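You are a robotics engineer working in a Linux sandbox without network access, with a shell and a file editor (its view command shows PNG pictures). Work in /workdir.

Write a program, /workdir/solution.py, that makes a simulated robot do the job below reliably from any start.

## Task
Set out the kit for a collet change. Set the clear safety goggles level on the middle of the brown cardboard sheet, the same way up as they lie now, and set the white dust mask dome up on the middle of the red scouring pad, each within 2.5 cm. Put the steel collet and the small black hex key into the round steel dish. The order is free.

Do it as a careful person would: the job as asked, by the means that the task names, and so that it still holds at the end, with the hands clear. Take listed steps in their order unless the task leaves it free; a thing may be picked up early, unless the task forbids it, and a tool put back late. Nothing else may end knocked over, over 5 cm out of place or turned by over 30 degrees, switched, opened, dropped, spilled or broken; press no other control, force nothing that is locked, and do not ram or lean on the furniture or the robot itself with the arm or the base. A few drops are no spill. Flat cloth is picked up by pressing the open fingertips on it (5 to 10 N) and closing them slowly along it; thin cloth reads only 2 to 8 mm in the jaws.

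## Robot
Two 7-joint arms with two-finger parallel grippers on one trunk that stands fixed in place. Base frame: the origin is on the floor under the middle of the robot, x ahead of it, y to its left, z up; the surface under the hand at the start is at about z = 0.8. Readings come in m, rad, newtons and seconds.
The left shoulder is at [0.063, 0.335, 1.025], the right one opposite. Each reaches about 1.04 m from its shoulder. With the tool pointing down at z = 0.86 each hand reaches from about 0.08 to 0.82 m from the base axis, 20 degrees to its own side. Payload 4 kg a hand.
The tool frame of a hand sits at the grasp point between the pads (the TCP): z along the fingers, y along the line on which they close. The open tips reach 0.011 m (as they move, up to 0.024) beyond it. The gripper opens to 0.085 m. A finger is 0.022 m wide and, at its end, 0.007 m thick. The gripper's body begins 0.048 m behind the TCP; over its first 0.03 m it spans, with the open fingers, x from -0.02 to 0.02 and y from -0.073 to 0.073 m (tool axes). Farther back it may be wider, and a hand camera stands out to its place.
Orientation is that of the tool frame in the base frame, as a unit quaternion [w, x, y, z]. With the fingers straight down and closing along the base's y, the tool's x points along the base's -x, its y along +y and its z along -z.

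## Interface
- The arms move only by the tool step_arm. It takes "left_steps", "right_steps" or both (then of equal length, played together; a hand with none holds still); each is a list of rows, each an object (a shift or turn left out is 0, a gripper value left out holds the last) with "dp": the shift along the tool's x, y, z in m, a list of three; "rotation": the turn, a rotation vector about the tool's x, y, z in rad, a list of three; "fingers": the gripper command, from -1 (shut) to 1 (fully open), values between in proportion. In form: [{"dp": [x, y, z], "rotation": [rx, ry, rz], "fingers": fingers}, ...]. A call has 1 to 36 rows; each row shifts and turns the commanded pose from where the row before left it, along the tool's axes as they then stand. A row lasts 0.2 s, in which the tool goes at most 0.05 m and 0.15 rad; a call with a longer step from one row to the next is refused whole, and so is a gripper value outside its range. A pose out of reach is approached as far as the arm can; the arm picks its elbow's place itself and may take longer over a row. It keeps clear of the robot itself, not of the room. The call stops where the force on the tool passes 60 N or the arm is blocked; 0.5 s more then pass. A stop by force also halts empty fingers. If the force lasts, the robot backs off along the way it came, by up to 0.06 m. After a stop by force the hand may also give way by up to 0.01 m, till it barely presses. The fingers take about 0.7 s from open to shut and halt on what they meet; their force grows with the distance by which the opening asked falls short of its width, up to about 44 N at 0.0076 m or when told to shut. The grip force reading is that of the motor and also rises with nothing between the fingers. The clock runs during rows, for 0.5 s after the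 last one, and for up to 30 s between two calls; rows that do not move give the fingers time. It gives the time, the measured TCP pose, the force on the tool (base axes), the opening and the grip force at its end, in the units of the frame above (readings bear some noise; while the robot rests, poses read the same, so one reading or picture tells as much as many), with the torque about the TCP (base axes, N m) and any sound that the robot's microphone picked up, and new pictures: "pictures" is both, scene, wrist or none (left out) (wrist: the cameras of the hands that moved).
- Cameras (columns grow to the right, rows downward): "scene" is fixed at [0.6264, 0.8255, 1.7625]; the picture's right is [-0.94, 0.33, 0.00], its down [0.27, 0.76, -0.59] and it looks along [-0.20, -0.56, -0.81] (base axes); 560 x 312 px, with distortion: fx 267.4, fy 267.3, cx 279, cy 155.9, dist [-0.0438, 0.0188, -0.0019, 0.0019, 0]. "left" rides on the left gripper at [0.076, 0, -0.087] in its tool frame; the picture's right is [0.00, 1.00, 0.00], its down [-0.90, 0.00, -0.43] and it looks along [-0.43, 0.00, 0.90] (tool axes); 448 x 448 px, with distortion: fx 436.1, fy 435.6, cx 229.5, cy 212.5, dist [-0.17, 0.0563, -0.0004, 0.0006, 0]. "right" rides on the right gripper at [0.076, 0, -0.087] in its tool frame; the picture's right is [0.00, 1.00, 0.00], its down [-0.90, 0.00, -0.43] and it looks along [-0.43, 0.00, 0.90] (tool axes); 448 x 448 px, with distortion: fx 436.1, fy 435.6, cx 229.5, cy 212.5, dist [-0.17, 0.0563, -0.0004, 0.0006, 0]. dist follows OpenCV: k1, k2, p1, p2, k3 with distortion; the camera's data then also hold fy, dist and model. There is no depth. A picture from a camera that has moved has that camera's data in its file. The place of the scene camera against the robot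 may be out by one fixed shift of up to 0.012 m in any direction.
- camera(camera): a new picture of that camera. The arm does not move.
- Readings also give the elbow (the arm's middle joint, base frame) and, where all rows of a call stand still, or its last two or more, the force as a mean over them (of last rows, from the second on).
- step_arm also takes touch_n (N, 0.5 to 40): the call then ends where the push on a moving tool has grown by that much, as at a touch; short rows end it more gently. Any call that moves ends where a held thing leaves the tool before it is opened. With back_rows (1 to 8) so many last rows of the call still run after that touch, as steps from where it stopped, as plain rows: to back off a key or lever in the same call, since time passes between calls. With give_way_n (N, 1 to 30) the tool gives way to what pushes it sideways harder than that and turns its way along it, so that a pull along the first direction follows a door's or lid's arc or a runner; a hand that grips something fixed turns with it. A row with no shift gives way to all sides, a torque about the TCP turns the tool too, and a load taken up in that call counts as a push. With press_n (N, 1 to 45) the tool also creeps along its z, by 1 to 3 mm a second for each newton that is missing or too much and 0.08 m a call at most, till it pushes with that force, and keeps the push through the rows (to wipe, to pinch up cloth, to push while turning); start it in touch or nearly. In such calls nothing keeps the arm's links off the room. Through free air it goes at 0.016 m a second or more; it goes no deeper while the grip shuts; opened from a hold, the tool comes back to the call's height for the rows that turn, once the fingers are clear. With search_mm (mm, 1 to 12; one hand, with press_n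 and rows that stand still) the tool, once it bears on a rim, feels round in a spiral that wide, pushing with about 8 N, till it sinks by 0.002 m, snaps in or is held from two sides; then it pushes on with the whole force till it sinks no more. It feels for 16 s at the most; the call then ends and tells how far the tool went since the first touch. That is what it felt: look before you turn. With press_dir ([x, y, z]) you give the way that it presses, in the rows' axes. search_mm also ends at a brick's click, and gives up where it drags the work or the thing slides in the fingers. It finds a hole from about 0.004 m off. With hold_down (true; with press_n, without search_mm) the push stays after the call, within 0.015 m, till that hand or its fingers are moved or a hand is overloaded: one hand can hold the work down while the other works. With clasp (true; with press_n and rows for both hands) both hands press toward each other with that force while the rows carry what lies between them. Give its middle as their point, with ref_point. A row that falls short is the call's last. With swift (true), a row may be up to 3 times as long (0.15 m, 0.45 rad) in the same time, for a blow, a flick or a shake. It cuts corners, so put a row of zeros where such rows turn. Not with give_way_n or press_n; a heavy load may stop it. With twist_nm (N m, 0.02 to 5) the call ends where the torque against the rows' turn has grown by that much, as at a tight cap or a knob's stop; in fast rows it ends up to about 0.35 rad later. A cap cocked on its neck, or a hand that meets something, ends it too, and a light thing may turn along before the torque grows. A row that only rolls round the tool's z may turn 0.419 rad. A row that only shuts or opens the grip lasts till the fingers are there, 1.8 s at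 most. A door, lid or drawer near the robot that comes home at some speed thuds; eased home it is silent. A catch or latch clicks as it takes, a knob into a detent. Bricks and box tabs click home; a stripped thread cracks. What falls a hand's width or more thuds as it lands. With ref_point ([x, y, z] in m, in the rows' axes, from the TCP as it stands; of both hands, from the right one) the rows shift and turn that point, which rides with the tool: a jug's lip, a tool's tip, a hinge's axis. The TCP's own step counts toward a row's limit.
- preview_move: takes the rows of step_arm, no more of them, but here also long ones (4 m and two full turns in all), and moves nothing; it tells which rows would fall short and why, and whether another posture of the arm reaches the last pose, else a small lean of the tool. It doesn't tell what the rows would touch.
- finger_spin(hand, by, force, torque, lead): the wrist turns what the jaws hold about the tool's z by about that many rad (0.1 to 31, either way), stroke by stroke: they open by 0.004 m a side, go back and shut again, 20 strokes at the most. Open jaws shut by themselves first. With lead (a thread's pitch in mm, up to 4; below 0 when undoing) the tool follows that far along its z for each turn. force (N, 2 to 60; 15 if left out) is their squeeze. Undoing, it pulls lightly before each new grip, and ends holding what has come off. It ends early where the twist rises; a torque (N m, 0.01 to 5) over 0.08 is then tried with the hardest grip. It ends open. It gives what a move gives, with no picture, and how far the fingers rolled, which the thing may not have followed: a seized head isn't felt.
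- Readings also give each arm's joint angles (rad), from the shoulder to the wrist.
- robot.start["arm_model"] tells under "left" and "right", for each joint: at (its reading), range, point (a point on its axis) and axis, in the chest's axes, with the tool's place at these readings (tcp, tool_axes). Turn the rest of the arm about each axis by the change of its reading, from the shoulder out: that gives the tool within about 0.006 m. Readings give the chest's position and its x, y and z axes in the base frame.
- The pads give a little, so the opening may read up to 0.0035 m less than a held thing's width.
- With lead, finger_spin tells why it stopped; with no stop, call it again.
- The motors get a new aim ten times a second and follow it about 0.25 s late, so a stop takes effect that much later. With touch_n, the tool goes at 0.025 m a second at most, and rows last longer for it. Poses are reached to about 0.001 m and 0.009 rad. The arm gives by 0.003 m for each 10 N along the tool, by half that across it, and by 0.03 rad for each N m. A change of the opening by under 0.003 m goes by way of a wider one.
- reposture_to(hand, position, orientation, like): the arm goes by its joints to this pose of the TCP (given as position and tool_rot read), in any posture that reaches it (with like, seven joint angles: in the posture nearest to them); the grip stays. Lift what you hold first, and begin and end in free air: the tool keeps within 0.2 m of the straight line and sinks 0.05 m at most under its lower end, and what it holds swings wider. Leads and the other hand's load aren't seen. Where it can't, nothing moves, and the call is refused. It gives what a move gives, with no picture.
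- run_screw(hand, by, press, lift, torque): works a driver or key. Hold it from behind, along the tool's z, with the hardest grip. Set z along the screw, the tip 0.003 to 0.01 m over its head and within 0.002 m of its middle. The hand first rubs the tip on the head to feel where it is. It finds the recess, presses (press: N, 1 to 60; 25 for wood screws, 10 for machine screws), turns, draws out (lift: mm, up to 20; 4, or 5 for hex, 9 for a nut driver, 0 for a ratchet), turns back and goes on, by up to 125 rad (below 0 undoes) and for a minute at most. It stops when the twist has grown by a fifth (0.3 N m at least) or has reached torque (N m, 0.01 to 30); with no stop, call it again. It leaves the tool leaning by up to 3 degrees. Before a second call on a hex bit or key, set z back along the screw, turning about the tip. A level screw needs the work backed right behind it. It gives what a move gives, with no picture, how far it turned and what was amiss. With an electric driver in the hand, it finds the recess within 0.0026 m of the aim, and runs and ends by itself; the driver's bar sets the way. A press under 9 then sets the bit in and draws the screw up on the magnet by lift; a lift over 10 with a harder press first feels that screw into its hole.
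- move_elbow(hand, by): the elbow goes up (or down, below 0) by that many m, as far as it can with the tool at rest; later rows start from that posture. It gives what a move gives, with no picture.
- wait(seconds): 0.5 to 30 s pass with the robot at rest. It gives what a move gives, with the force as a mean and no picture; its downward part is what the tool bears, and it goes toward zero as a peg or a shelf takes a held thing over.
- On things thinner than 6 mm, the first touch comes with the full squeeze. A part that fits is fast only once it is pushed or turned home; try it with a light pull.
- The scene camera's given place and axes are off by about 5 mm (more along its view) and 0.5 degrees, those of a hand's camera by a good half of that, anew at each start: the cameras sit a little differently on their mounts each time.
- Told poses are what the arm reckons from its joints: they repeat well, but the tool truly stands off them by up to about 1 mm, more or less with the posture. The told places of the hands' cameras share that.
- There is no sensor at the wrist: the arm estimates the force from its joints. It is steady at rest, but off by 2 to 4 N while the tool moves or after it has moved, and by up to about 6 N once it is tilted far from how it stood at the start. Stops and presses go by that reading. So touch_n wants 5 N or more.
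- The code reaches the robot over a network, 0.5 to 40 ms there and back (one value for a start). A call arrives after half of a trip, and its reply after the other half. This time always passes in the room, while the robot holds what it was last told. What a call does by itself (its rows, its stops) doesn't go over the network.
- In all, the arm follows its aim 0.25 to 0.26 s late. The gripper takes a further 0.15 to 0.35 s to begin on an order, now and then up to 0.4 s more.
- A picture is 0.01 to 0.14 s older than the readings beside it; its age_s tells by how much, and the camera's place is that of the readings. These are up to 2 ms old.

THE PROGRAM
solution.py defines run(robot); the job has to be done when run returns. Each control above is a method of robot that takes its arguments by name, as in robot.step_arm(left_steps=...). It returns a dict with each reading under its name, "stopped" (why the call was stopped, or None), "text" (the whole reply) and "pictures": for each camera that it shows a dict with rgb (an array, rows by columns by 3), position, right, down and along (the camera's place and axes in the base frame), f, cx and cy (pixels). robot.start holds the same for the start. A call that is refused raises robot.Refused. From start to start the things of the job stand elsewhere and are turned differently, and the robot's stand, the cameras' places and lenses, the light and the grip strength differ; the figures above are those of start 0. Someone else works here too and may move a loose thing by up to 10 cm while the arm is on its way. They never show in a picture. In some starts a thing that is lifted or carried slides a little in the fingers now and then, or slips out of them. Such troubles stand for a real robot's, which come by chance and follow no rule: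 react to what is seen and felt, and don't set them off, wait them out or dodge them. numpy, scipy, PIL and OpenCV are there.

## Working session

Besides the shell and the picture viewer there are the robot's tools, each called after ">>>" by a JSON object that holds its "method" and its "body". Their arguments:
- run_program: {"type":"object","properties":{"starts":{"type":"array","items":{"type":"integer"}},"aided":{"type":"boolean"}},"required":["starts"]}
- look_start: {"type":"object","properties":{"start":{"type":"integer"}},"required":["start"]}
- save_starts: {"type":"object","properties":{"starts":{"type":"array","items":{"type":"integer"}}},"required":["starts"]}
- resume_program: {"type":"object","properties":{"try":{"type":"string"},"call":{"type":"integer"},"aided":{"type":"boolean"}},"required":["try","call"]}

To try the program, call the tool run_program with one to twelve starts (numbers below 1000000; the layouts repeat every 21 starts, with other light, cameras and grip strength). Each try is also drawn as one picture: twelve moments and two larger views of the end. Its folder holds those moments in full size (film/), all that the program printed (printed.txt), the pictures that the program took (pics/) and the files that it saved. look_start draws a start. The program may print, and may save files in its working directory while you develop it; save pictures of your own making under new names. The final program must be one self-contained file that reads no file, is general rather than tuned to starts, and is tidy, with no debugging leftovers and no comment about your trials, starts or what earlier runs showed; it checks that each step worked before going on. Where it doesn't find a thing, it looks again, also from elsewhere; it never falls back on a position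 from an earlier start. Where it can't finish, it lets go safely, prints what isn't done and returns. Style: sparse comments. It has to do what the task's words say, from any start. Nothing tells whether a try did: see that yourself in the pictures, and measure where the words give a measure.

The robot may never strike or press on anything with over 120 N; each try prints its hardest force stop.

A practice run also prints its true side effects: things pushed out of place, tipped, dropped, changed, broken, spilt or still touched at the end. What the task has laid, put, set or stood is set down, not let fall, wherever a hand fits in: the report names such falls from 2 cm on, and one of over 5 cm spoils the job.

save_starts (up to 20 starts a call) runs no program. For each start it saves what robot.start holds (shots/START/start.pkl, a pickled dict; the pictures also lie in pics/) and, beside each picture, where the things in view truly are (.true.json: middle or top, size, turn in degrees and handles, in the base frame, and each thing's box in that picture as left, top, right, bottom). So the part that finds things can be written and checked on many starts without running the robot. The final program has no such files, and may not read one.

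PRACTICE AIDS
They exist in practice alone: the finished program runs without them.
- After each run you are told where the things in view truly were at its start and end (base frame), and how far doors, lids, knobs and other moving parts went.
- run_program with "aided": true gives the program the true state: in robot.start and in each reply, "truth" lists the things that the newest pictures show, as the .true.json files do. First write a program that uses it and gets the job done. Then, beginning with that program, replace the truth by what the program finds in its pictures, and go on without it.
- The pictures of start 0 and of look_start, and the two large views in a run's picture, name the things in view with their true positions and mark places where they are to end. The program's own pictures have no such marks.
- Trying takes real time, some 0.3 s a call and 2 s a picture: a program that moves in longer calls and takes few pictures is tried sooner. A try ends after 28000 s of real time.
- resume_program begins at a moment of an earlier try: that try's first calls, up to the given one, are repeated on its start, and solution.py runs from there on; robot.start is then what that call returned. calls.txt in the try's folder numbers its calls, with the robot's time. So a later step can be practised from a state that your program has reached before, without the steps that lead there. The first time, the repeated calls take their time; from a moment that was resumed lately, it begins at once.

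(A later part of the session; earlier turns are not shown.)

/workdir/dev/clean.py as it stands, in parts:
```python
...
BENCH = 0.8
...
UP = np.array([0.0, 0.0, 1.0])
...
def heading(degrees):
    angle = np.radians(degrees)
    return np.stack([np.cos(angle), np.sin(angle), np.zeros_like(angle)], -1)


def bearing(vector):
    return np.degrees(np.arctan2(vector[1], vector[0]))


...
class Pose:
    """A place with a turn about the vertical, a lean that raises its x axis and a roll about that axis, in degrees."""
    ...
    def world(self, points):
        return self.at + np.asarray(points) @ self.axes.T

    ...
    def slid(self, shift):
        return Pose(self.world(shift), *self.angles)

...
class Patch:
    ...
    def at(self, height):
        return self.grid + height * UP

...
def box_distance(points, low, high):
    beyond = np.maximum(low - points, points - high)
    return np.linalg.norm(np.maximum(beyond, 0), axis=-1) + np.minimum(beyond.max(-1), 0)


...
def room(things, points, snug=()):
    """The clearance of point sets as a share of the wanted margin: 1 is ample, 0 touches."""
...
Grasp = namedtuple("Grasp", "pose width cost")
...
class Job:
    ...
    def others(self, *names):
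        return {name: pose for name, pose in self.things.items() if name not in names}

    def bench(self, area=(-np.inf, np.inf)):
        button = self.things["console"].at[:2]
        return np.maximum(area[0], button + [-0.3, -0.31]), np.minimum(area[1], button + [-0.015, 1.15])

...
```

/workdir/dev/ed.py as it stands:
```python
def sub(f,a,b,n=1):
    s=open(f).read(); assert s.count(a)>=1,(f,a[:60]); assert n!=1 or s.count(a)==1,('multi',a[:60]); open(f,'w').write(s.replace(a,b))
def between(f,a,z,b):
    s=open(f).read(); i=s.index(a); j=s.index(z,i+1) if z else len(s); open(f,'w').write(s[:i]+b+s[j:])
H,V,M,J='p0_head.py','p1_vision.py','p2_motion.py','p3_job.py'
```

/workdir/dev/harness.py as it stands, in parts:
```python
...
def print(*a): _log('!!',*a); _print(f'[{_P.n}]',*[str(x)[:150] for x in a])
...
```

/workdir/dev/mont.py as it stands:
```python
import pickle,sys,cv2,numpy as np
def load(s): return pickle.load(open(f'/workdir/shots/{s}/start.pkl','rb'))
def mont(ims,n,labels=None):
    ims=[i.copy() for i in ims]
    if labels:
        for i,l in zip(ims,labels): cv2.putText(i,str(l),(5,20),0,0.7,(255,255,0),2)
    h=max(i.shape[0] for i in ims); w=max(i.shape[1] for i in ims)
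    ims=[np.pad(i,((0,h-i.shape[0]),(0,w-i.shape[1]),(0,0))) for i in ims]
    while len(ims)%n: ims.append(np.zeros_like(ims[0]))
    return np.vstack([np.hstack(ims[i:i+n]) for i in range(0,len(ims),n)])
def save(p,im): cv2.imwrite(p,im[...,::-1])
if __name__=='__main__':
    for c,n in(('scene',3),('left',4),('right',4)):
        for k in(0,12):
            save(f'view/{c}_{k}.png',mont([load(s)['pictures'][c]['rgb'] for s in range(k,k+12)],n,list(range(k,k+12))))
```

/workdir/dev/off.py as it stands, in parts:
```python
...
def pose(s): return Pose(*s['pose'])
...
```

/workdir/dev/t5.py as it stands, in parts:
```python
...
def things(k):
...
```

```bash
cd /workdir/dev && cat p3_job.py
```

```text
# ---------------------------------------------------------------- grasps and places

TARGETS = {"goggles": "sheet", "mask": "pad", "key": "dish", "collet": "dish"}

Grasp = namedtuple("Grasp", "pose width cost")
Held = namedtuple("Held", "name hold width rest yaw")

# Beyond the thing's width: the opening to approach, to grip and to let go, and the most that a hold may differ.
Jaws = namedtuple("Jaws", "approach grip release tolerance")
JAWS = {"goggles": Jaws(0.03, -1, 0.026, 0.008), "mask": Jaws(0.013, -0.0115, 0.018, 0.013),
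        "key": Jaws(0.012, -1, 0.009, 0.0025), "collet": Jaws(0.016, -1, 0.007, 0.005)}
LIFT = {"goggles": 0.031, "mask": 0.025, "key": 0.018, "collet": 0.019}
HOVER = {"goggles": 0.032, "mask": 0.027, "key": 0.056, "collet": 0.049}


def is_upright(pose):
    return pose.axes[2, 2] > 0.7


def lowest(name, pose):
    return pose.world(SHAPES[name])[:, 2].min() - BENCH


def at_height(name, pose, height):
    return pose.moved((height - lowest(name, pose)) * UP)


def grasps(name, thing):
    yaws = range(0, 360, 15)
    if name == "goggles":
        return [Grasp(Pose(thing.world((-0.057, 0, 0.076)), thing.yaw + side, lean), 0.044, abs(lean) / 50)
                for side, lean in product((90, -90), (0, 12, -12))]
    if name == "mask":
        return [Grasp(Pose(thing.at + 0.056 * UP, yaw, lean).slid(0.0235 * UP), 0.032, lean / 25)
                for yaw, lean in product(yaws, (0, 10))]
    if name == "key":
        return [Grasp(Pose(thing.world((x, 0, 0)), thing.yaw + side, lean).slid((0.017 if thing.lean else 0.0225) * UP),
                      0.004, 6 * abs(x - 0.005) + abs(lean) / 80 + side / 900)
                for x, side, lean in product((0.005, -0.015, 0.025, -0.032, 0.042), (0, 180), (0, 12, -12, 26, -26))]
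    if is_upright(thing):
        return [Grasp(Pose(thing.at + 0.013 * UP, yaw, lean).slid(0.015 * UP), 0.032, lean / 400)
                for yaw, lean in product(yaws, (0, 10, 20, 28))]
    return [Grasp(Pose(thing.world((0, 0, z)), bearing(thing.axes[:, 2]) + side + turn, lean).slid(0.0145 * UP),
                  width, abs(lean) / 200 + turn / 600)
            for (turn, z, width), side, lean in product(((0, 0.006, 0.031), (90, 0, 0.042)), (0, 180), (0, 20, -20))]


def key_rests(dish, roll):
    """The key is longer than the dish is wide: its bend goes on the floor, its long arm on the rim."""
    rests = []
    for yaw, twist in product(range(0, 360, 10), (0, -12, 12, -24, 24)):
        sideways, drop = -KEY_HOOK[1] * heading(roll + twist)[:2]
        height = DISH_FLOOR[1] + 0.0025 + max(drop, 0)
        bend = Pose(dish.at, yaw).world((-0.032, sideways / 2, height))
        lean = np.degrees(np.arctan2(DISH_RIM[1] + 0.005 - height, 0.08))
        rests.append(Pose(bend, yaw, lean, roll + twist).slid(-KEY_BEND))
    return rests


def level_rests(held, place, height):
    return [at_height(held.name, Pose(place, held.rest.yaw + turn, held.rest.lean, held.rest.roll), height)
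            for turn in range(0, 360, 15)]


# ---------------------------------------------------------------- the job

FINDERS = {"goggles": find_goggles, "mask": find_mask, "key": find_key, "collet": find_collet}
LEAST_SCORE = {"console": 0.15, "dish": 0.52, "mask": 0.5, "collet": 0.66, "key": 0.79, "goggles": 0.6,
               "pad": 0.5, "sheet": 0.5, "brush": 0.4}
VIEW_DISTANCE = {"mask": 0.28, "key": 0.24, "collet": 0.22, "goggles": 0.34, "dish": 0.27, "pad": 0.32, "sheet": 0.43}


class Job:
    def __init__(self, robot):
        self.left, self.right = self.hands = Hand(robot, "left"), Hand(robot, "right")
        self.troubles = (Setback, robot.Refused)
        self.things = {}
        self.held = None
        self.surveys = 0

    def others(self, *names):
        return {name: pose for name, pose in self.things.items() if name not in names}

    def bench(self, area=(-np.inf, np.inf)):
        button = self.things["console"].at[:2]
        return np.maximum(area[0], button + [-0.3, -0.31]), np.minimum(area[1], button + [-0.015, 1.15])

    def in_dish(self, place):
        return "dish" in self.things and apart(place, self.things["dish"].at) < 0.034

    def level(self, place):
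        for name in ("pad", "sheet"):
            if name in self.things and distance_to(name, self.things[name], above(place, 0)) < 0:
                return SLABS[name][2]
        return DISH_FLOOR[1] if self.in_dish(place) else 0.0

    def is_done(self, name):
        thing, target = self.things[name], self.things[TARGETS[name]]
        if TARGETS[name] == "dish":
            return self.in_dish(thing.at) and thing.at[2] < BENCH + DISH_RIM[1] - 0.002
        return apart(thing.at, target.at) < 0.015

    # ------------------------------------------------------------ moving

    def travel(self, hand, goal):
        """Go straight to the goal, rising over whatever is in the way; a load stays low."""
        self.make_way(hand, goal)
        step = 0.02 if len(hand.load) else 0.035
        path, body = [hand.pose] + hand.pose.steps_to(goal, step, 8), hand.body()
        enough = np.clip(min(room(self.things, pose.world(body)) for pose in (hand.pose, goal)) - 0.05, 0.1, 0.7)
        sinks = np.zeros(len(path))
        if len(hand.load):
            bottoms = np.array([pose.world(hand.load)[:, 2].min() for pose in path])
            sinks = bottoms - bottoms[[0, -1]].min()
            path = [pose.moved(-sink * UP) for pose, sink in zip(path, sinks)]
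        lifts = np.r_[np.arange(0, 0.06, 0.003), np.arange(0.06, 0.26, 0.015)]
        rooms = [room(self.things, pose.world(body) + lifts[:-1, None, None] * UP) for pose in path[1:-1]]
        needs = [sinks[0], *(lifts[np.flatnonzero(row < enough).max(initial=-1) + 1] for row in rooms), sinks[-1]]
        index = np.arange(len(path))
        rises = (needs - step * np.maximum(np.abs(index[:, None] - index) - 1, 0)).max(1)
        hand.move(*(pose.moved(rise * UP) for pose, rise in zip(path, rises)), goal, step=1.42 * step)

    def make_way(self, hand, goal):
        other = self.left if hand is self.right else self.right
        if other.sign * (other.pose.at[1] - goal.at[1]) < 0.33:
            y = other.sign * max(0.35, other.sign * goal.at[1] + 0.38)
            self.travel(other, other.overhead((0.42, y, 1.1)))

    @staticmethod
    def choose(hand, options, failure):
        """The cheapest option, each a cost, poses and further details, whose poses the arm can follow."""
        for option in sorted(options, key=lambda option: option[0])[:20]:
            if option[0] < 2 and hand.reaches(*option[1]):
                return option[1:]
        raise Setback(failure)

    # ------------------------------------------------------------ looking

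    def match(self, name, groups, area):
        """The score and pose of the best match for a thing in groups of views."""
        if name in SLABS:
            guest = {"pad": "mask", "sheet": "goggles"}.get(name)
            pose = self.right.pose @ self.held.hold if self.held else self.things.get(guest)
            return find_slab(sum(groups, []), area, name, pose and pose.world(SHAPES[guest]))
        if name not in FINDERS:
            return (find_console if name == "console" else find_dish)(sum(groups, []), area)
        score, pose = self.search(FINDERS[name], groups, area)
        if name == "collet" and score < 0.8:
            fit, lying = self.search(find_lying_collet, groups, area)
            return best([(score, pose), (fit + 0.08, lying)])
        return score, pose

    def search(self, finder, groups, area):
        score, pose, views = best((*finder(views, area), views) for views in groups)
        if pose and self.level(pose.at):
            return finder(views, around(pose.at, 0.04), self.level(pose.at))
        return score, pose

    def detect(self, name, groups, area):
        score, pose = self.match(name, groups, area)
        if score > LEAST_SCORE[name]:
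            self.things[name] = pose
        return score > LEAST_SCORE[name]

    def locate_console(self):
        for x, y in ((0.4, -0.33), (0.38, -0.22), (0.38, -0.45), (0.5, -0.33)):
            self.right.move(self.right.overhead((x, y, 1.15)))
            if self.detect("console", [[self.right.look()]], (np.array([0.4, -0.7]), np.array([0.9, 0.0]))):
                return
        raise Setback("the console isn't in sight")

    def survey(self):
        """Look over the whole bench for what is missing, each time from other places."""
        ahead, aside, height, swing = ((-0.25, 0, 0.32, 0), (-0.2, 0.07, 0.27, 15), (-0.19, -0.04, 0.3, 70))[self.surveys % 3]
        self.surveys += 1
        groups = []
        for hand, y in ((self.right, -0.18), (self.left, 0.85), (self.left, 0.63), (self.left, 0.39),
                        (self.right, -0.01), (self.right, 0.17)):
            self.travel(hand, hand.overhead(self.things["console"].at + [ahead, y + aside, height], -5, swing))
            groups.append(hand.look_twice())
        for name in ("dish", "mask", "goggles", "pad", "sheet", "brush", "collet", "key"):
            if name not in self.things:
                self.detect(name, groups, self.bench())
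        return groups

    def aim(self, hand, place, distance, slant=19):
        """Point the camera at the place, past the console, from a pose that leaves room for a second picture."""
        body = np.vstack([hand.body(), hand.body() + SIDESTEP])
        options = []
        for yaw, lean, farther in product(range(0, 360, 15), (0, 8, 16), (0, 0.05, 0.1)):
            eye = Pose(place, yaw, lean + slant).world((distance + farther) * UP)
            pose = hand.unwound(Pose(eye, yaw, lean).slid(-EYE - SIDESTEP / 2))
            cost = 4 * (1 - room(self.things, pose.world(body))) + hand.strain(pose) + lean / 200 + farther
            cost += 5 * max(0, eye[0] + 0.09 - self.things["console"].at[0])
            options.append((cost, [pose, pose.slid(SIDESTEP)]))
        (pose, _), = self.choose(hand, options, "there is no free place to look from")
        self.travel(hand, pose)

    def look_closely(self, hand, name, place):
        for _ in range(3):
            self.aim(hand, place, VIEW_DISTANCE[name])
            views = hand.look_twice() if name in ("key", "collet", "dish") else [hand.look()]
            if not self.detect(name, [views], self.bench(around(place, 0.1))):
                return False
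            if apart(place, self.things[name].at) < 0.03:
                return True
            place = self.things[name].at
        return False

    def follow_leads(self, hand, name, groups, area):
        """Look closely at the likeliest places in wider views, one after the other."""
        for _ in range(3):
            score, lead = self.match(name, groups, area)
            if score < 0.65 * LEAST_SCORE[name]:
                return False
            if self.look_closely(hand, name, lead.at):
                return True
            for view in sum(groups, []):
                view.hide(lead.at + revolve([(0.025, 0)]))
        return False

    def inspect(self, hand, name):
        """Get a close look at a thing: where it was, else near there, else anywhere on the bench."""
        if name in self.things:
            place = self.things[name].at
            if self.look_closely(hand, name, place):
                return
            self.aim(hand, place, 0.4, 24)
            if self.follow_leads(hand, name, [hand.look_twice()], self.bench(around(place, 0.2))):
                return
        if not self.follow_leads(hand, name, self.survey(), self.bench()):
            self.things.pop(name, None)
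            raise Setback(f"can't find the {name}")

    # ------------------------------------------------------------ planning

    def settings(self, hand, held, rests, shifts, hover):
        """Options for setting down, each with the hand's pose above the place and on it."""
        name, to_hand = held.name, held.hold.inverse()
        body = np.vstack([hand_points(held.width + JAWS[name].release), held.hold.world(SHAPES[name])])
        things = self.others(name, "pad", "sheet")
        options = []
        for rest in rests:
            down = hand.unwound(rest @ to_hand)
            cost = hand.strain(down) + abs(down.roll) / 200 + max(0, abs(down.yaw - held.yaw) - 60) / 400
            if cost > 1:
                continue
            flatter = Pose(rest.at, rest.yaw, rest.lean / 2, rest.roll) if name == "key" else rest
            over = at_height(name, flatter, hover) @ to_hand
            over = over.with_yaw(down.yaw + wrap(over.yaw - down.yaw))
            swept = np.vstack([pose.world(body) for pose in [over] + over.steps_to(down, 0.017, 30)])
            rooms = room(things, swept + shifts[:, None], snug=("dish", "key", "collet"))
            if name == "collet" and "key" in things:
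                key = things["key"].world(SHAPES["key"])
                rooms = np.minimum(rooms, 0.3 + distance_to(name, rest, key - shifts[:, None]).min(1) / 0.005)
            costs = np.where(rooms > 0.15, 0.7 * (1 - rooms) + 30 * shifts[:, 2], np.inf)
            shift = shifts[np.argmin(costs)]
            options.append((cost + costs.min(), [over.moved(shift), down.moved(shift)]))
        return options

    def settings_on_target(self, hand, held):
        name, target = held.name, self.things[TARGETS[held.name]]
        shifts = np.zeros((1, 3))
        if name == "key":
            return self.settings(hand, held, key_rests(target, held.rest.roll), shifts, HOVER[name])
        if name == "collet":
            shifts = lattice(*[np.arange(-0.021, 0.022, 0.003)] * 2, [0])
            order = np.abs(np.linalg.norm(shifts, axis=1) - 0.013)
            if "key" in self.things and self.in_dish(self.things["key"].at):
                axes = target.at + shifts[:, None] + lattice([0], [0], [0.01, 0.02, 0.03])
                gaps = distance_to("key", self.things["key"], axes).min(1)
                order = np.linalg.norm(shifts, axis=1) - 5 * np.minimum(gaps, 0.018)
            shifts = shifts[np.argsort(order)[:14]]
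            if not is_upright(held.rest):
                shifts = np.vstack([shifts, shifts + 0.012 * UP])
        return self.settings(hand, held, level_rests(held, target.at, self.level(target.at)), shifts, HOVER[name])

    def settings_aside(self, hand, held):
        """On a free spot of the bench nearby, from where the thing can be grasped anew."""
        spots = self.things["console"].at + lattice(np.arange(-0.23, -0.08, 0.01), np.arange(-0.2, 0.9, 0.01), [0.005])
        gaps = np.min([distance_to(name, pose, spots) for name, pose in self.things.items()], 0)
        spot = spots[np.argmax(np.minimum(gaps, 0.09) - 0.1 * np.linalg.norm(spots - hand.pose.at, axis=1))]
        if held.name == "key":
            held = held._replace(rest=Pose(spot, held.rest.yaw, 0, held.rest.roll))
        return self.settings(hand, held, level_rests(held, spot, 0.002), np.zeros((1, 3)), LIFT[held.name])

    def plan_grasp(self, hand, name):
        thing, things = self.things[name], self.others(name, "pad", "sheet")
        free = []
        for grasp, width, cost in grasps(name, thing):
            grasp = hand.unwound(grasp)
            start = grasp.slid((0.045 if name == "goggles" else 0.032) * UP)
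            body = hand_points(width + JAWS[name].approach)
            share = room(things, np.vstack([pose.world(body) for pose in (grasp, start, grasp.moved(0.02 * UP))]))
            if share > 0.15:
                free.append((cost + 0.7 * (1 - share) + hand.strain(grasp), [start, grasp], width))
        options, setting_costs = [], {}
        for cost, poses, width in sorted(free, key=lambda option: option[0]):
            if sum(option[0] < cost + 0.2 for option in options) > 3:
                break
            hold = poses[1].inverse() @ thing
            kind = (*hold.at.round(3), poses[1].lean, poses[1].yaw // 60)
            if kind not in setting_costs:
                settings = self.settings_on_target(hand, Held(name, hold, width, thing, poses[1].yaw))
                setting_costs[kind] = min([1.6] + [option[0] for option in settings])
            options.append((cost / 2 + setting_costs[kind] / 3, poses, width))
        return self.choose(hand, options, f"there is no room to grasp the {name}")

    # ------------------------------------------------------------ handling

    def confirm(self, hand, name):
        """A last look before the grasp; gives the small correction that it calls for."""
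        before, view = self.things[name], hand.look()
        if name in ("key", "goggles"):
            score, pose = (follow_key if name == "key" else follow_goggles)(view, before)
        else:
            finder = FINDERS[name] if is_upright(before) else find_lying_collet
            score, pose = finder([view], around(before.at, 0.015), self.level(before.at))
        if score < 0.4 or apart(pose.at, before.at) > 0.009:
            raise Setback(f"the {name} moved")
        return pose.at - before.at

    def check_hold(self, hand):
        name, _, width = self.held[:3]
        if hand.squeeze < 3:
            hand.settle()
        if hand.squeeze < 3 or abs(hand.opening - width) > JAWS[name].tolerance:
            raise Setback(f"the fingers don't hold the {name}")

    def carry(self, hand, held):
        self.held, hand.load = held, held.hold.world(SHAPES[held.name])

    def key_has_slid(self, hand, view):
        held = self.held
        score, hold = find_held_key(view, hand.pose, held.hold)
        if score < 0.55 or np.abs(hold.world(SHAPES["key"]) - hand.load).max() < 0.004:
            return False
        self.carry(hand, held._replace(hold=hold, rest=Pose(held.rest.at, held.rest.yaw, 0, hold.roll)))
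        return True

    def pick(self, hand, name):
        (start, grasp), width = self.plan_grasp(hand, name)
        hand.grip(width + JAWS[name].approach)
        glance = 20 * np.sign(start.local(self.things[name].at)[1]) if name == "goggles" else 0
        self.travel(hand, Pose(start.at, start.yaw, start.lean, glance))
        shift = self.confirm(hand, name)
        thing, grasp = self.things[name].moved(shift), grasp.moved(shift)
        hand.move(start.moved(shift))
        by_touch = {"key": 0.0006, "mask": 0.001}.get(name, 0) if not thing.lean else 0
        if hand.feel(grasp.moved(-0.009 * UP) if by_touch else grasp) > (0.015 if by_touch else 0.004):
            raise Setback(f"the fingers met something over the {name}")
        if by_touch:
            hand.move(hand.pose.moved(by_touch * UP))
        hand.grip(width + JAWS[name].grip)
        del self.things[name]
        self.carry(hand, Held(name, hand.pose.inverse() @ thing, width, thing, grasp.yaw))
        self.check_hold(hand)
        hand.move(hand.pose.moved((LIFT[name] - min(lowest(name, thing), 0)) * UP), step=0.007)
        self.check_hold(hand)
        if name == "key":
            self.key_has_slid(hand, hand.look())

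    def hover(self, hand, options):
        (over, down), = self.choose(hand, options, f"there is no room to set down the {self.held.name}")
        self.travel(hand, over)
        self.check_hold(hand)
        return down

    def place(self, hand):
        name, target = self.held.name, TARGETS[self.held.name]
        for _ in range(3):
            down = self.hover(hand, self.settings_on_target(hand, self.held))
            if target == "sheet":
                break
            expected, view = self.things[target].at, hand.look()
            if name == "collet":
                view.hide(hand.pose.world(hand.load))
            score, found = self.match(target, [[view]], around(expected, 0.03))
            if score < 0.35:
                raise Setback(f"the {target} moved")
            if apart(expected, found.at) > 0.009:
                self.things[target] = found
            elif not (name == "key" and self.key_has_slid(hand, view)):
                break
        if hand.feel(down.moved((0 if name == "key" else -0.002) * UP)) > (0.015 if target == "dish" else 0.028):
            raise Setback(f"the {name} met something on the way down")
        self.release(hand)

    def release(self, hand):
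        name, hold, width = self.held[:3]
        thing = hand.pose @ hold
        self.things[name] = at_height(name, thing, self.level(thing.at))
        self.held, hand.load = None, np.empty((0, 3))
        hand.withdraw(max(width, hand.opening) + JAWS[name].release)

    def recover(self, hand):
        """Leave the hand empty, open and clear of the bench."""
        if self.held:
            with suppress(*self.troubles):
                self.check_hold(hand)
                hand.feel(self.hover(hand, self.settings_aside(hand, self.held)))
            with suppress(*self.troubles):
                self.check_hold(hand)
                hand.feel(hand.pose.moved(-lowest(self.held.name, hand.pose @ self.held.hold) * UP))
            self.release(hand)
        elif hand.opening < OPEN - 0.002:
            hand.withdraw(hand.opening)

    def deliver(self, name, attempts):
        """Bring a thing to its place, until a fresh look shows it there."""
        hand = self.left if name == "goggles" else self.right
        for attempt in range(attempts + 1):
            try:
                self.inspect(hand, TARGETS[name])
                self.inspect(hand, name)
                if self.is_done(name):
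                    return True
                if attempt < attempts:
                    self.pick(hand, name)
                    self.place(hand)
            except self.troubles as trouble:
                print(trouble)
                with suppress(*self.troubles):
                    self.recover(hand)
        return False

    def run(self):
        done = set()
        try:
            for hand in self.hands:
                hand.go_home()
            self.locate_console()
            self.survey()
            for name in TARGETS:
                self.deliver(name, 7)
            for name in reversed(TARGETS):
                if self.deliver(name, 3):
                    done.add(name)
            for hand in self.hands:
                self.travel(hand, hand.overhead((0.4, 0.33 * hand.sign, 1.12)))
        except self.troubles as trouble:
            print(trouble)
        for name, target in TARGETS.items():
            if name not in done:
                print(f"Not done: the {name} isn't seen {'in' if target == 'dish' else 'on'} the {target}.")


def run(robot):
    Job(robot).run()
```

```bash
cd /workdir/dev && ./build.sh && ls && cat lg.sh sm.sh show.py off.py t5.py t7.py t8.py
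```

```text
1142 clean.py
base.py
build.sh
clean.py
e1.py
ed.py
fitstrap.py
geo.py
harness.py
lg.sh
list.py
m1.py
m2.py
m3.py
m4.py
mont.py
off.py
p0_head.py
p1_vision.py
p2_motion.py
p3_job.py
show.py
sm.sh
t1.py
t2.py
t3.py
t4.py
t5.py
t6.py
t7.py
t8.py
tv.py
x1.py
x2.py
x3.py
#!/bin/bash
# lg.sh run.start from to [width] [all]
f=$(printf "/workdir/runs/%03d_start%s/log.txt" ${1%.*} ${1#*.})
skip="choose ree\|look_twice [0-9]\|aim>travel\|withdraw"; [ -n "$5" ] && skip="zzzz"
awk -v a=$2 -v b=$3 '/^[0-9]/{n=$1} n>=a && n<=b' $f | grep -v "$skip" | sed -E 's/ +/ /g; s/\[ /[/g; s/ \]/]/g; s/\(\(//; s/\)\)//; s/\), \(//; s/\. / /g; s/\.\]/]/g; s/, / /g; s/stopped in row//; s/\((left|right) hand\): //; s/the force on the tool changed.*/TOUCH/; s/ q3,7 [-0-9.]+ [-0-9.]+//; s/deliver>//; s/(pic#[0-9]+).*/\1/; s/([[ -])0\./\1./g' | cut -c1-${4:-170} | sed -e ':a' -e '/pic#[0-9]*$/{N;s/\n/ /;ba' -e '}'
#!/bin/bash
# events of a run
./lg.sh $1 ${2:-0} ${3:-9999} ${4:-125} | grep -v "pick>grip\|pick>travel\|pick [0-9]\|pick>feel\|survey\|go_home"
import sys,pickle,glob; sys.path.insert(0,'/workdir/dev')
from mont import *
def shots(r): a,b=r.split('.'); return pickle.load(open(f'/workdir/runs/{int(a):03d}_start{b}/shots.pkl','rb'))
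if __name__=='__main__':
    ims=[];lab=[]
    for a in sys.argv[1:]:
        r,idx=a.split(':'); S=shots(r)
        for i in idx.split(','):
            for j in ([int(i)] if i.lstrip('-').isdigit() else [k for k,s in enumerate(S) if i in s['where']]):
                ims.append(S[j]['pic']['rgb']); lab.append(f'{r}:{j}')
    m=mont(ims,min(len(ims),4 if len(ims)<=16 else 6),lab)
    if m.shape[1]>1500: m=cv2.resize(m,None,fx=1500/m.shape[1],fy=1500/m.shape[1],interpolation=cv2.INTER_AREA)
    save('/workdir/view/a.png',m)
import sys,glob,pickle,time; sys.path.insert(0,'/workdir/dev')
from clean import *
import clean
from mont import mont,save,load
from show import shots
np.set_printoptions(precision=3,suppress=True,linewidth=200)
N={'mask':'dust mask','key':'four millimetre hex key','collet':'steel collet','goggles':'safety goggles','dish':'weighing dish','pad':'scouring pad','sheet':'cardboard sheet','brush':'nail brush','console':'green start button'}
def pose(s): return Pose(*s['pose'])
def view(s,shift=None):
    p=pose(s); v=View(s['pic'],p.axes@(s['shift'] if shift is None else shift),s['cast'])
    for part in finger_parts(s['opening']): v.hide(p.world(part))
    return v
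def dots(im,v,P,col=(255,0,0),k=1):
    for u in v.pixels(P).reshape(-1,2): cv2.circle(im,tuple(np.round((u+.5)*k-.5).astype(int).tolist()),1,col,-1)
def crop(im,v,P,k=1,pad=15,size=370):
    u=v.pixels(P).reshape(-1,2)*k; c=(u.min(0)+u.max(0))/2; h=int((u.max(0)-u.min(0)).max()+2*pad*k)
    return cv2.resize(cv2.getRectSubPix(im,(h,h),tuple(map(float,c))),(size,size),interpolation=cv2.INTER_AREA)
def big(s,k=2): return cv2.resize(s['pic']['rgb'],None,fx=k,fy=k,interpolation=cv2.INTER_CUBIC)
def out(ims,n=4,lab=None): save('/workdir/view/a.png',mont(ims,n,lab))
# planning only, from true poses
from off import *
from geo import truth
class R:
    Refused=ValueError
    def __init__(s,d): s.start=d
    def preview_move(s,**k): return {'text':''}
def things(k):
    T={}
    for q in (k+42,k+21,k):
        if q<60: T.update(truth(q))
    o={}
    for n,m in N.items():
        if m not in T: continue
        t=T[m]; c=np.array(t['centre']); y=t.get('yaw',0)
        o[n]=Pose(above(c,0),0) if n=='console' else Pose(c) if n=='collet' else Pose(c,y,0,90*(t['tilt']>45)).slid((0.001,0.0118,0)) if n=='key' else Pose(above(c,0),y+90*(n=='goggles'))
    return o
if __name__=='__main__':
  for k in map(int,sys.argv[1:]):
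    j=Job(R(load(0))); j.things=things(k); o=[]; t=time.time()
    if len(j.things)<9: print(k,'missing',set(N)-set(j.things))
    for n in TARGETS:
        h=j.left if n=='goggles' else j.right
        try:
            (st,g),w=j.plan_grasp(h,n); h.pose=g; th=j.things.pop(n); held=Held(n,g.inverse()@th,w,th); op=j.settings_on_target(h,held)
            (ov,d),=j.choose(h,op,'no set'); j.things[n]=d@held.hold; o.append('%s %s>%s c%.2f'%(n[0],g.angles[:2].round().astype(int),d.angles.round().astype(int),min(x[0] for x in op))+(' x%.3f'%held.hold.at[0] if n=='key' else ''))
        except (Setback,KeyError) as e: o.append(n+' FAIL '+str(e))
    print(k,' | '.join(o).replace('  ',' '),'t%.0f'%(time.time()-t))
from off import *
import os
runs=sys.argv[2:]
for r in runs:
    S=shots(r); o=[]
    for i,s in enumerate(S):
        w=s['where']; T=s['truth']
        if sys.argv[1]=='key':
            if 'look_twice' in w and i and 'look_twice' in S[i-1]['where'] and s['call']-S[i-1]['call']==2 and abs(np.linalg.norm(s['pose'][0]-S[i-1]['pose'][0])-.06)<.003 and s['side']=='right':
                b=np.array(T[N['console']]['centre'][:2]); sc,k=find_key([view(S[i-1]),view(s)],(b+[-.3,-.31],b+[-.015,.6])); t=T[N['key']]
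                if k is None: continue
                e=np.linalg.norm(k.world((-0.001,-0.0118,0))-t['centre'])*1000
                o.append(f'{i}:{sc:.2f}'+('F' if e>40 else f'({e:.0f})'))
        if sys.argv[1]=='pad':
            t=T.get(N['pad']); m=T.get(N['mask'])
            if t and m and apart(t['centre'],m['centre'])<.05 and apart(pose(s).at,t['centre'])<.08:
                c=np.array(t['centre']); g=Pose([*m['centre'][:2],m['foot_top_z'][0]])
                sc,k=find_slab([view(s)],around(c,.03),'pad',g.world(SHAPES['mask'])); o.append(f'{i}:{sc:.2f}({apart(k.at,c)*1000:.0f})')
            t=T.get(N['sheet']); m=T.get(N['goggles'])
            if t and m and apart(t['centre'],m['centre'])<.05 and apart(pose(s).at,t['centre'])<.12:
                c=np.array(t['centre']); g=Pose([*m['centre'][:2],m['foot_top_z'][0]])
                sc,k=find_slab([view(s)],around(c,.03),'sheet',g.world(SHAPES['goggles'])); o.append(f'S{i}:{sc:.2f}({apart(k.at,c)*1000:.0f})')
        if sys.argv[1]=='gog' and 'confirm' in w and s['side']=='left':
            t=T[N['goggles']]; g=Pose(above(t['centre'],0),t['yaw']+90)
            o.append('%d:%.2f/%.2f'%(i,follow_goggles(view(s),g)[0],max(follow_goggles(view(s),g.moved(.025*heading(a)))[0] for a in range(0,360,20))))
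    print(r,*o)
from off import *
ims=[];lab=[]
_fh=clean.find_hook
def fh(*a):
    global hk; r=_fh(*a); hk=r[0]; return r
clean.find_hook=fh
for a in sys.argv[1:]:
    r,idx=a.split(':'); S=shots(r)
    for i in map(int,idx.split(',')):
        s=S[i]; b=np.array(s['truth'][N['console']]['centre'][:2]); v=view(s)
        sc,k=find_key([view(S[i-1]),v],(b+[-.3,-.31],b+[-.015,.6])); im=big(s); P=k.world(SHAPES['key']); dots(im,v,P[::2],k=2); ims.append(crop(im,v,P,2,30)); lab.append('%s:%d %.2f h%.2f l%d r%d'%(r,i,sc,hk,k.lean,k.roll))
out(ims,4,lab)
```

```bash
cd /workdir && ls runs runs/014* | head -60; ls shots | wc -l
```

```text
runs:
003_start0
004_start0
005_start0
007_start0
008_start0
009_start1
009_start2
009_start3
009_start4
009_start5
009_start6
009_start7
009_start8
010_start12
010_start13
010_start9
011_start1
011_start3
011_start4
011_start6
012_start2
012_start6
013_start10
013_start11
013_start13
013_start15
013_start17
013_start9
014_start0
014_start12
014_start14
014_start5
014_start7
014_start8

runs/014_start0:
calls.txt
film
film.png
log.txt
pics
printed.txt
shots.pkl
solution.py

runs/014_start12:
calls.txt
film
film.png
log.txt
pics
printed.txt
shots.pkl
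solution.py

runs/014_start14:
calls.txt
film
film.png
60
```

View /workdir/runs/014_start5/film.png

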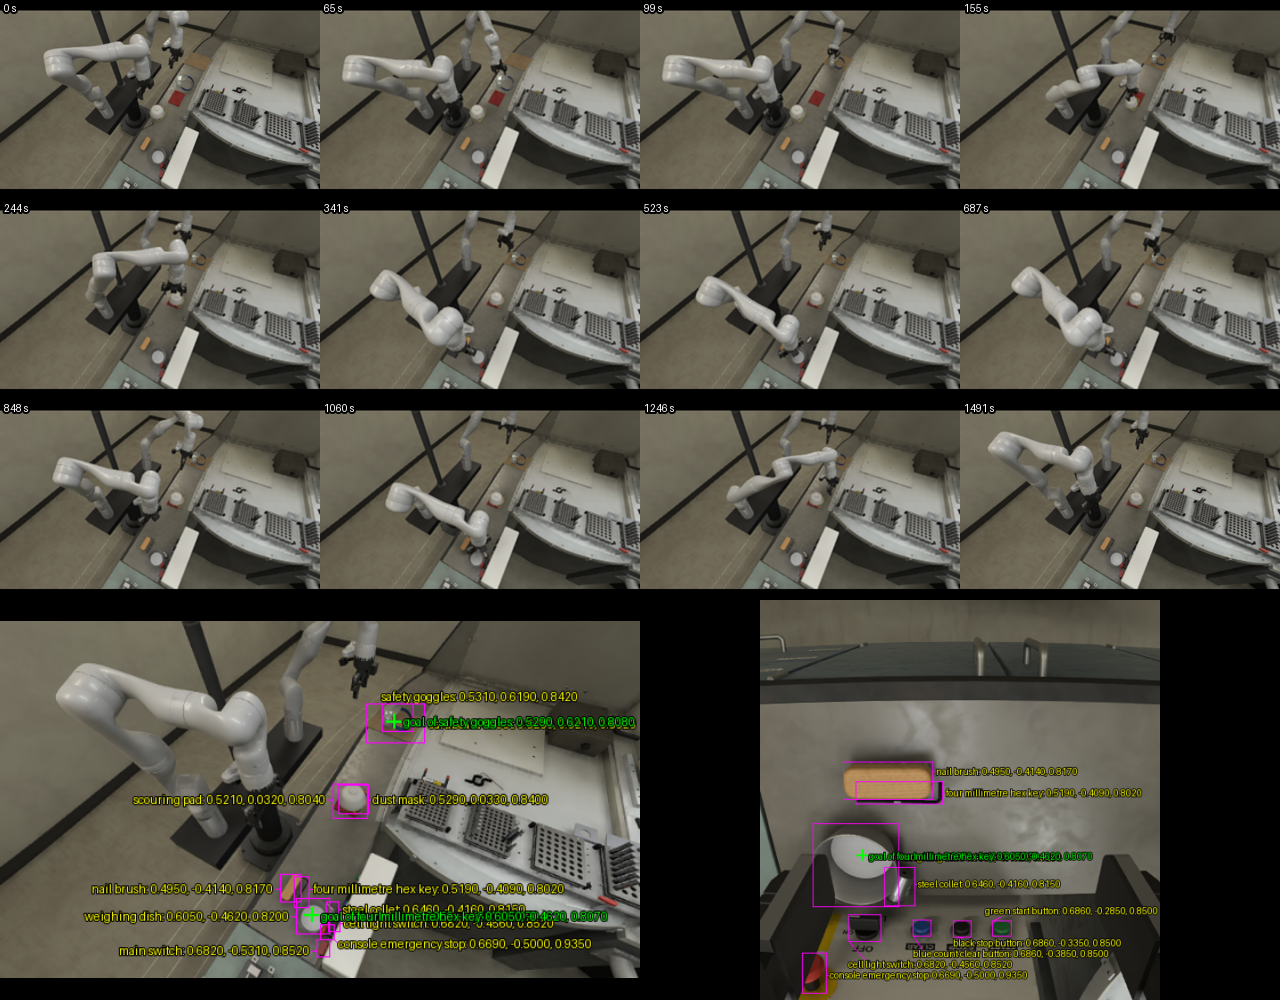

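```bash
cd /workdir/dev && cat > t9.py <<'E'
from t5 import *
for k in range(21):
    T=things(k); g=T['console'].at
    print(k,' '.join('%s(%.0f,%.0f%s)'%(n[:4],*((p.at-g)[:2]*100), ',%d'%p.yaw if n in('key','brush','pad') else '') for n,p in T.items() if n not in('console',)),'G',g[:2])
E
python3 t9.py
```

```text
0 mask(-24,16) key(-21,7,3) coll(-6,17) gogg(-20,47) dish(-7,-9) pad(-16,30,-10) shee(-17,84) brus(-19,-16,-90) G [ 0.686 -0.285]
1 mask(-16,6) key(-28,-6,77) coll(-5,-2) gogg(-11,42) dish(-6,-18) pad(-11,23,156) shee(-17,71) brus(-19,-25,-90) G [ 0.686 -0.285]
2 mask(-24,10) key(-23,-4,-87) coll(-6,13) gogg(-16,53) dish(-7,-14) pad(-22,35,-24) shee(-18,83) brus(-19,-12,-90) G [ 0.636 -0.235]
3 mask(-9,16) key(-25,6,-8) coll(-9,-14) gogg(-17,48) dish(-14,-6) pad(-17,31,-12) shee(-14,83) brus(-19,-15,-90) G [ 0.686 -0.335]
4 mask(-16,16) key(-21,7,-5) coll(-11,3) gogg(-16,50) dish(-7,-12) pad(-10,32,-104) shee(-15,77) brus(-19,-15,-90) G [ 0.636 -0.335]
5 mask(-24,13) key(-25,-1,-123) coll(-3,18) gogg(-16,52) dish(-8,-16) pad(-16,34,-90) shee(-16,91) brus(-19,-13,-90) G [ 0.686 -0.285]
6 mask(-10,11) key(-24,10,28) coll(-4,23) gogg(-22,53) dish(-6,-5) pad(-17,31,77) shee(-20,78) brus(-19,-14,-90) G [ 0.636 -0.285]
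7 mask(-16,6) key(-25,-14,-141) coll(-6,-9) gogg(-21,42) dish(-8,-22) pad(-16,22,-90) shee(-15,67) brus(-19,-25,-90) G [ 0.636 -0.285]
8 mask(-16,13) key(-25,-7,-178) coll(-5,21) gogg(-23,49) dish(-7,-9) pad(-16,29,-90) shee(-15,83) brus(-19,-18,-90) G [ 0.636 -0.285]
9 mask(-7,7) key(-23,7,22) coll(-5,24) gogg(-9,45) dish(-7,-14) pad(-22,25,123) shee(-15,73) brus(-19,-19,-90) G [ 0.686 -0.335]
10 mask(-8,14) key(-26,-9,-82) coll(-4,26) gogg(-16,52) dish(-25,11) pad(-16,34,-90) shee(-13,92) brus(-19,-13,-90) G [ 0.636 -0.235]
11 mask(-9,9) key(-25,2,-176) coll(-24,8) gogg(-22,44) dish(-9,-15) pad(-19,26,-90) shee(-15,78) brus(-22,-22,-90) G [ 0.586 -0.285]
12 mask(-21,14) key(-28,-14,102) coll(-24,-5) gogg(-16,52) dish(-7,-8) pad(-17,33,56) shee(-18,76) brus(-19,-13,-90) G [ 0.636 -0.335]
13 mask(-11,5) key(-26,-4,158) coll(-9,-23) gogg(-16,44) dish(-8,-15) pad(-8,23,-92) shee(-20,73) brus(-22,-22,-90) G [ 0.586 -0.235]
14 mask(-24,10) key(-23,-4,88) coll(-3,11) gogg(-16,46) dish(-10,-13) pad(-19,26,-90) shee(-17,70) brus(-22,-22,-90) G [ 0.686 -0.235]
15 mask(-8,-1) key(-27,-16,99) coll(-20,-7) gogg(-10,47) dish(-8,-21) pad(-8,24,21) shee(-17,74) brus(-19,-24,-90) G [ 0.686 -0.285]
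16 mask(-12,14) key(-28,5,83) coll(-5,-10) gogg(-16,48) dish(-17,-3) pad(-16,30,-90) shee(-15,75) brus(-19,-17,-90) G [ 0.686 -0.335]
17 mask(-20,14) key(-14,2,-160) coll(-15,-4) gogg(-16,48) dish(-9,-23) pad(-16,30,-90) shee(-15,75) brus(-19,-17,-90) G [ 0.586 -0.335]
18 mask(-25,18) key(-29,-5,78) coll(-10,23) gogg(-16,52) dish(-6,-11) pad(-20,34,-96) shee(-19,88) brus(-19,-13,-90) G [ 0.686 -0.285]
19 mask(-16,18) key(-27,5,104) coll(-4,15) gogg(-16,52) dish(-9,-5) pad(-16,34,-90) shee(-18,77) brus(-19,-12,-90) G [ 0.636 -0.235]
20 mask(-12,13) key(-22,-2,147) coll(-12,-17) gogg(-14,49) dish(-6,-5) pad(-16,32,-90) shee(-16,73) brus(-19,-15,-90) G [ 0.686 -0.285]
```

```bash
cd /workdir/dev && grep -n -B7 "no free place" ../runs/014_start14/log.txt | cut -c1-200 | head -40; echo; grep -n -B4 "no free place" ../runs/014_start7/log.txt | cut -c1-200 | head -24; echo; grep -n -B4 "no room to grasp" ../runs/014_start12/log.txt | cut -c1-200 | head -12; grep "brush" ../runs/014_start12/log.txt | head -5
```

```text
519-336 preview right hand would fall short: row 2, 3, 4, 5 (row 2: joint 4 at its end (1 is at the shoulder); short by 0.07 m and 0.244
520-337 preview right hand would fall short: row 2, 3, 4, 5 (row 2: joint 4 at its end (1 is at the shoulder); short by 0.071 m and 0.31
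521-338 preview right hand would fall short: row 2, 3, 4, 5 (row 2: joint 4, 6 at its end (1 is at the shoulder); short by 0.062 m and 0
522-339 preview right hand would fall short: row 2, 3, 4, 5 (row 2: joint 4 at its end (1 is at the shoulder); short by 0.063 m and 0.17
523-340 preview right hand would fall short: row 2, 3, 4, 5 (row 2: joint 4 at its end (1 is at the shoulder); short by 0.07 m and 0.192
524-341 preview right hand would fall short: row 2, 3, 4, 5 (row 2: joint 4 at its end (1 is at the shoulder); short by 0.078 m and 0.33
525-342 preview right hand would fall short: row 2, 3, 4, 5, 6 (row 2: joint 4, 6 at its end (1 is at the shoulder); short by 0.032 m an
526:!! there is no free place to look from

568-412 preview right hand would fall short: row 3, 4, 5 (row 3: joint 4 at its end (1 is at the shoulder); short by 0.078 m and 0.192 r
569-413 preview right hand would fall short: row 4, 5, 6 (row 4: joint 4 at its end (1 is at the shoulder); short by 0.088 m and 0.419 r
570-414 preview right hand would fall short: row 3, 4, 5 (row 3: joint 4 at its end (1 is at the shoulder); short by 0.103 m and 0.349 r
571-415 preview right hand would fall short: row 3, 4, 5 (row 3: joint 4, 6 at its end (1 is at the shoulder); short by 0.102 m and 0.36
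572:!! there is no free place to look from
--
785-582 preview right hand would fall short: row 3, 4, 5 (row 3: joint 4 at its end (1 is at the shoulder); short by 0.074 m and 0.175 r
786-583 preview right hand would fall short: row 4, 5, 6 (row 4: joint 4 at its end (1 is at the shoulder); short by 0.081 m and 0.384 r
787-584 preview right hand would fall short: row 3, 4, 5 (row 3: joint 4 at its end (1 is at the shoulder); short by 0.1 m and 0.349 rad
788-585 preview right hand would fall short: row 3, 4, 5 (row 3: joint 4 at its end (1 is at the shoulder); short by 0.098 m and 0.349 r
789:!! there is no free place to look from
--
1248-888 preview right hand would fall short: row 3, 4, 5 (row 3: joint 4 at its end (1 is at the shoulder); short by 0.081 m and 0.192 r
1249-889 preview right hand would fall short: row 4, 5, 6 (row 4: joint 4 at its end (1 is at the shoulder); short by 0.09 m and 0.419 ra
1250-890 preview right hand would fall short: row 3, 4, 5 (row 3: joint 4 at its end (1 is at the shoulder); short by 0.106 m and 0.367 r
1251-891 preview right hand would fall short: row 3, 4, 5 (row 3: joint 4, 6 at its end (1 is at the shoulder); short by 0.101 m and 0.36
1252:!! there is no free place to look from
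--
1764-1217 preview right hand would fall short: row 7, 8 (row 7: joint 4 at its end (1 is at the shoulder); short by 0.12 m and 0.454 rad; 
1765-1218 preview right hand would fall short: row 6, 7, 8 (row 6: the arm would meet the other arm; short by 0.045 m and 0.07 rad; no cle
1766-1219 preview right hand would fall short: row 7, 8 (row 7: joint 4 at its end (1 is at the shoulder); short by 0.135 m and 0.489 rad;
1767-1220 preview right hand would fall short: row 6, 7, 8 (row 6: the arm would meet the other arm; short by 0.018 m and 0.017 rad; no cl
1768:!! there is no free place to look from

601-424 t490 r ver>inspect>follow_leads>look_closely>look_twice 2 [ 0.5032 -0.4713  0.9355] [-45.   0.  -0.] w 0.0853 0.0 F [-1.1, -0.7, 0.1] q3,7 -0.599 2.37  
602-425 pic#121 nspect>follow_leads>look_closely>look_twice>look
603-    find_collet collet 0.47 (([ 0.503, -0.464,  0.821]), ([0., 0., 0.])) ERR [23.9 24.4]  
604-    find_lying_collet collet 0.67 (([ 0.479, -0.488,  0.815]), ([ 29., -82.,  -0.])) ERR [-0.4 -0.1]  
605:!! there is no room to grasp the collet
--
615-434 t498 r deliver>inspect>look_closely>look_twice 2 [ 0.5045 -0.4691  0.9359] [-45.  -0.  -0.] w 0.0853 0.1 F [-1.6, -0.5, -0.1] q3,7 -0.6 2.368  
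616-435 pic#125 deliver>inspect>look_closely>look_twice>look
617-    find_collet collet 0.47 (([ 0.503, -0.463,  0.821]), ([0., 0., 0.])) ERR [23.6 24.8]  
618-    find_lying_collet collet 0.66 (([ 0.479, -0.488,  0.815]), ([ 29., -82.,   0.])) ERR [-0.3  0.3]  
619:!! there is no room to grasp the collet
--
    find_slab brush 0.77 (([ 0.444, -0.466,  0.8  ]), ([92.,  0.,  0.])) ERR [-1.1  2.2]  
      TRUE nail brush [0.445, -0.468, 0.817] -> [0.437, -0.469, 0.817] yaw -95.0 tilt 0 [0.8, 0.834]
```

```bash
cd /workdir/dev && sed -n 497,508p ../runs/014_start14/log.txt | cut -c1-220; echo ...; sed -n 526,530p ../runs/014_start14/log.txt | cut -c1-220; echo; sed -n 545,553p ../runs/014_start7/log.txt | cut -c1-220; python3 - <<'E'
from mont import load
d=load(0)
for j in d['arm_model']['right']['joints'] if 'joints' in d['arm_model']['right'] else d['arm_model']['right']: print(j)
E
```

```text
    find_lying_collet collet 0.46 (([ 0.465, -0.424,  0.815]), ([179., -82.,   0.])) ERR [-162.1 -174.8]  
    find_lying_collet collet 0.51 (([ 0.423, -0.497,  0.815]), ([ 70., -82.,  -0.])) ERR [-203.5 -247.5]  
    find_lying_collet collet 0.53 (([0.612, 0.451, 0.82 ]), ([-108.,  -82.,   -0.])) ERR [-15.  699.5]  
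    find_collet collet 0.53 (([ 0.673, -0.411,  0.821]), ([0., 0., 0.])) ERR [  46.4 -161.5]  
    find_collet collet 0.44 (([0.457, 0.514, 0.821]), ([0., 0., 0.])) ERR [-169.8  763.3]  
    find_collet collet 0.46 (([0.653, 0.415, 0.821]), ([0., 0., 0.])) ERR [ 25.6 664.2]  
    find_collet collet 0.61 (([0.666, 0.159, 0.821]), ([0., 0., 0.])) ERR [ 39. 408.]  
    find_collet collet 0.55 (([ 0.673, -0.47 ,  0.821]), ([0., 0., 0.])) ERR [  46.  -221.2]  
    find_collet collet 0.47 (([ 0.568, -0.31 ,  0.821]), ([0., 0., 0.])) ERR [-59.  -60.9]  
    find_lying_collet collet 0.42 (([ 0.598, -0.379,  0.815]), ([-76., -82.,   0.])) ERR [ -29.1 -129.6]  
    find_lying_collet collet 0.46 (([0.454, 0.458, 0.815]), ([142., -82.,  -0.])) ERR [-172.8  707.3]  
    find_lying_collet collet 0.39 (([0.414, 0.357, 0.815]), ([178., -82.,   0.])) ERR [-212.6  606.1]  
...
!! there is no free place to look from
    choose ree place to look from cost 0.01 [ 0.599 -0.334  0.968] [-45.   0.   0.]
344 t414 r deliver>inspect>look_closely>aim>travel 12 [ 0.5567 -0.3766  0.9684] [-45.   0.   0.] w 0.085 0.1 F [-0.4, 1.1, 1.3] q3,7 -0.768 2.094  
345 pic#100 deliver>inspect>look_closely>look_twice>look
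346 t415 r deliver>inspect>look_closely>look_twice 2 [ 0.5991 -0.3341  0.9677] [-45.  -0.  -0.] w 0.085 0.1 F [-1.0, -0.1, -0.1] q3,7 -0.735 2.028  

    find_lying_collet collet 0.47 (([ 0.406, -0.558,  0.815]), ([-91., -82.,   0.])) ERR [ -92.  -132.5]  
    find_lying_collet collet 0.38 (([0.388, 0.496, 0.815]), ([-177.,  -82.,    0.])) ERR [-110.3  921.9]  
    find_lying_collet collet 0.32 (([0.618, 0.636, 0.815]), ([-56., -82.,  -0.])) ERR [ 120.3 1061.9]  
    find_lying_collet collet 0.55 (([0.592, 0.406, 0.815]), ([-69., -82.,   0.])) ERR [ 94.4 831.7]  
    find_lying_collet collet 0.47 (([ 0.431, -0.52 ,  0.815]), ([-174.,  -82.,    0.])) ERR [-66.7 -93.6]  
    find_lying_collet collet 0.55 (([ 0.433, -0.532,  0.815]), ([-179.,  -82.,    0.])) ERR [ -65.1 -106. ]  
    find_lying_collet collet 0.55 (([0.59 , 0.401, 0.82 ]), ([-69., -82.,   0.])) ERR [ 91.7 826.6]  
396 preview right hand would fall short: row 3, 4, 5 (row 3: joint 4 at its end (1 is at the shoulder); short by 0.011 m and 0.035 r
397 preview right hand would fall short: row 3, 4, 5 (row 3: joint 4 at its end (1 is at the shoulder); short by 0.021 m and 0.07 ra
at
range
point
axis
slides
tcp
tool_axes
```

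```bash
cd /workdir/dev && cp clean.py v2_backup.py && cat > e2.py <<'E'
from ed import *
# ---- grasps
sub(J,'''        return [Grasp(Pose(thing.world((x, 0, 0)), thing.yaw + side, lean).slid((0.017 if thing.lean else 0.0225) * UP),
                      0.004, 6 * abs(x - 0.005) + abs(lean) / 80 + side / 900)
                for x, side, lean in product((0.005, -0.015, 0.025, -0.032, 0.042), (0, 180), (0, 12, -12, 26, -26))]
''','''        spots = [((x, 0, 0), 0, 6 * abs(x - 0.005)) for x in (0.005, -0.015, 0.025, -0.032, 0.042)]
        spots += [((0.051, 0, 0), 0, 0.8), ((-0.05, -0.019, 0), 90, 0.9)]
        height = 0.017 if thing.lean else 0.0225
        return [Grasp(Pose(thing.world(spot), thing.yaw + turn + side, lean).slid(height * UP), 0.004,
                      cost + abs(lean) / 80 + side / 900)
                for (spot, turn, cost), side, lean in product(spots, (0, 180), (0, 12, -12, 26, -26))]
''')
sub(J,'''    return [Grasp(Pose(thing.world((0, 0, z)), bearing(thing.axes[:, 2]) + side + turn, lean).slid(0.0145 * UP),
                  width, abs(lean) / 200 + turn / 600)
            for (turn, z, width), side, lean in product(((0, 0.006, 0.031), (90, 0, 0.042)), (0, 180), (0, 20, -20))]
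''','''    spots = [(0.006, 0, 0.031), (0, 90, 0.042)]
    return [Grasp(Pose(thing.world(z * UP), bearing(thing.axes[:, 2]) + turn + side, lean, roll).slid((x, 0, 0.0145)),
                  width, abs(lean) / 200 + abs(roll) / 50 + turn / 600 + 50 * abs(x))
            for (z, turn, width), side, lean, x in product(spots, (0, 180), (0, 20, -20), (0, 0.006, -0.006))
            for roll in ((0,) if turn else (0, 22, -22))]
''')
# ---- travel
sub(J,'''    def travel(self, hand, goal):
        """Go straight''','''    def convey(self, hand, goal):
        """Carry the load over free bench, turning it where the hand has room to."""
        body, things = hand.body(), self.others("pad", "sheet")

        def hazard(stops):
            path = hand.path(stops, 0.02, 12)
            loads = np.array([pose.world(hand.load) for pose in path])
            cramped = 1 - room(things, loads - (loads.min(1, keepdims=True) - BENCH) * UP, 2).clip(0)
            blocked = room({"console": things["console"]}, np.array([pose.world(body) for pose in path])) < 0.15
            off_bench = box_distance(loads.mean(1)[:, :2], *self.bench()) > -0.025
            return (0.15 + cramped + 3 * off_bench + 10 * blocked).sum()

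        turns = [goal.at + 0.1 * heading(angle) for angle in range(0, 360, 30)]
        detours = [[Pose([*at[:2], hand.pose.at[2]], *hand.pose.angles), Pose(at, *goal.angles), goal] for at in turns]
        for stop in min([[goal]] + detours, key=hazard):
            self.travel(hand, stop)

    def travel(self, hand, goal):
        """Go straight''')
E
echo
```

```text
(no output)
```

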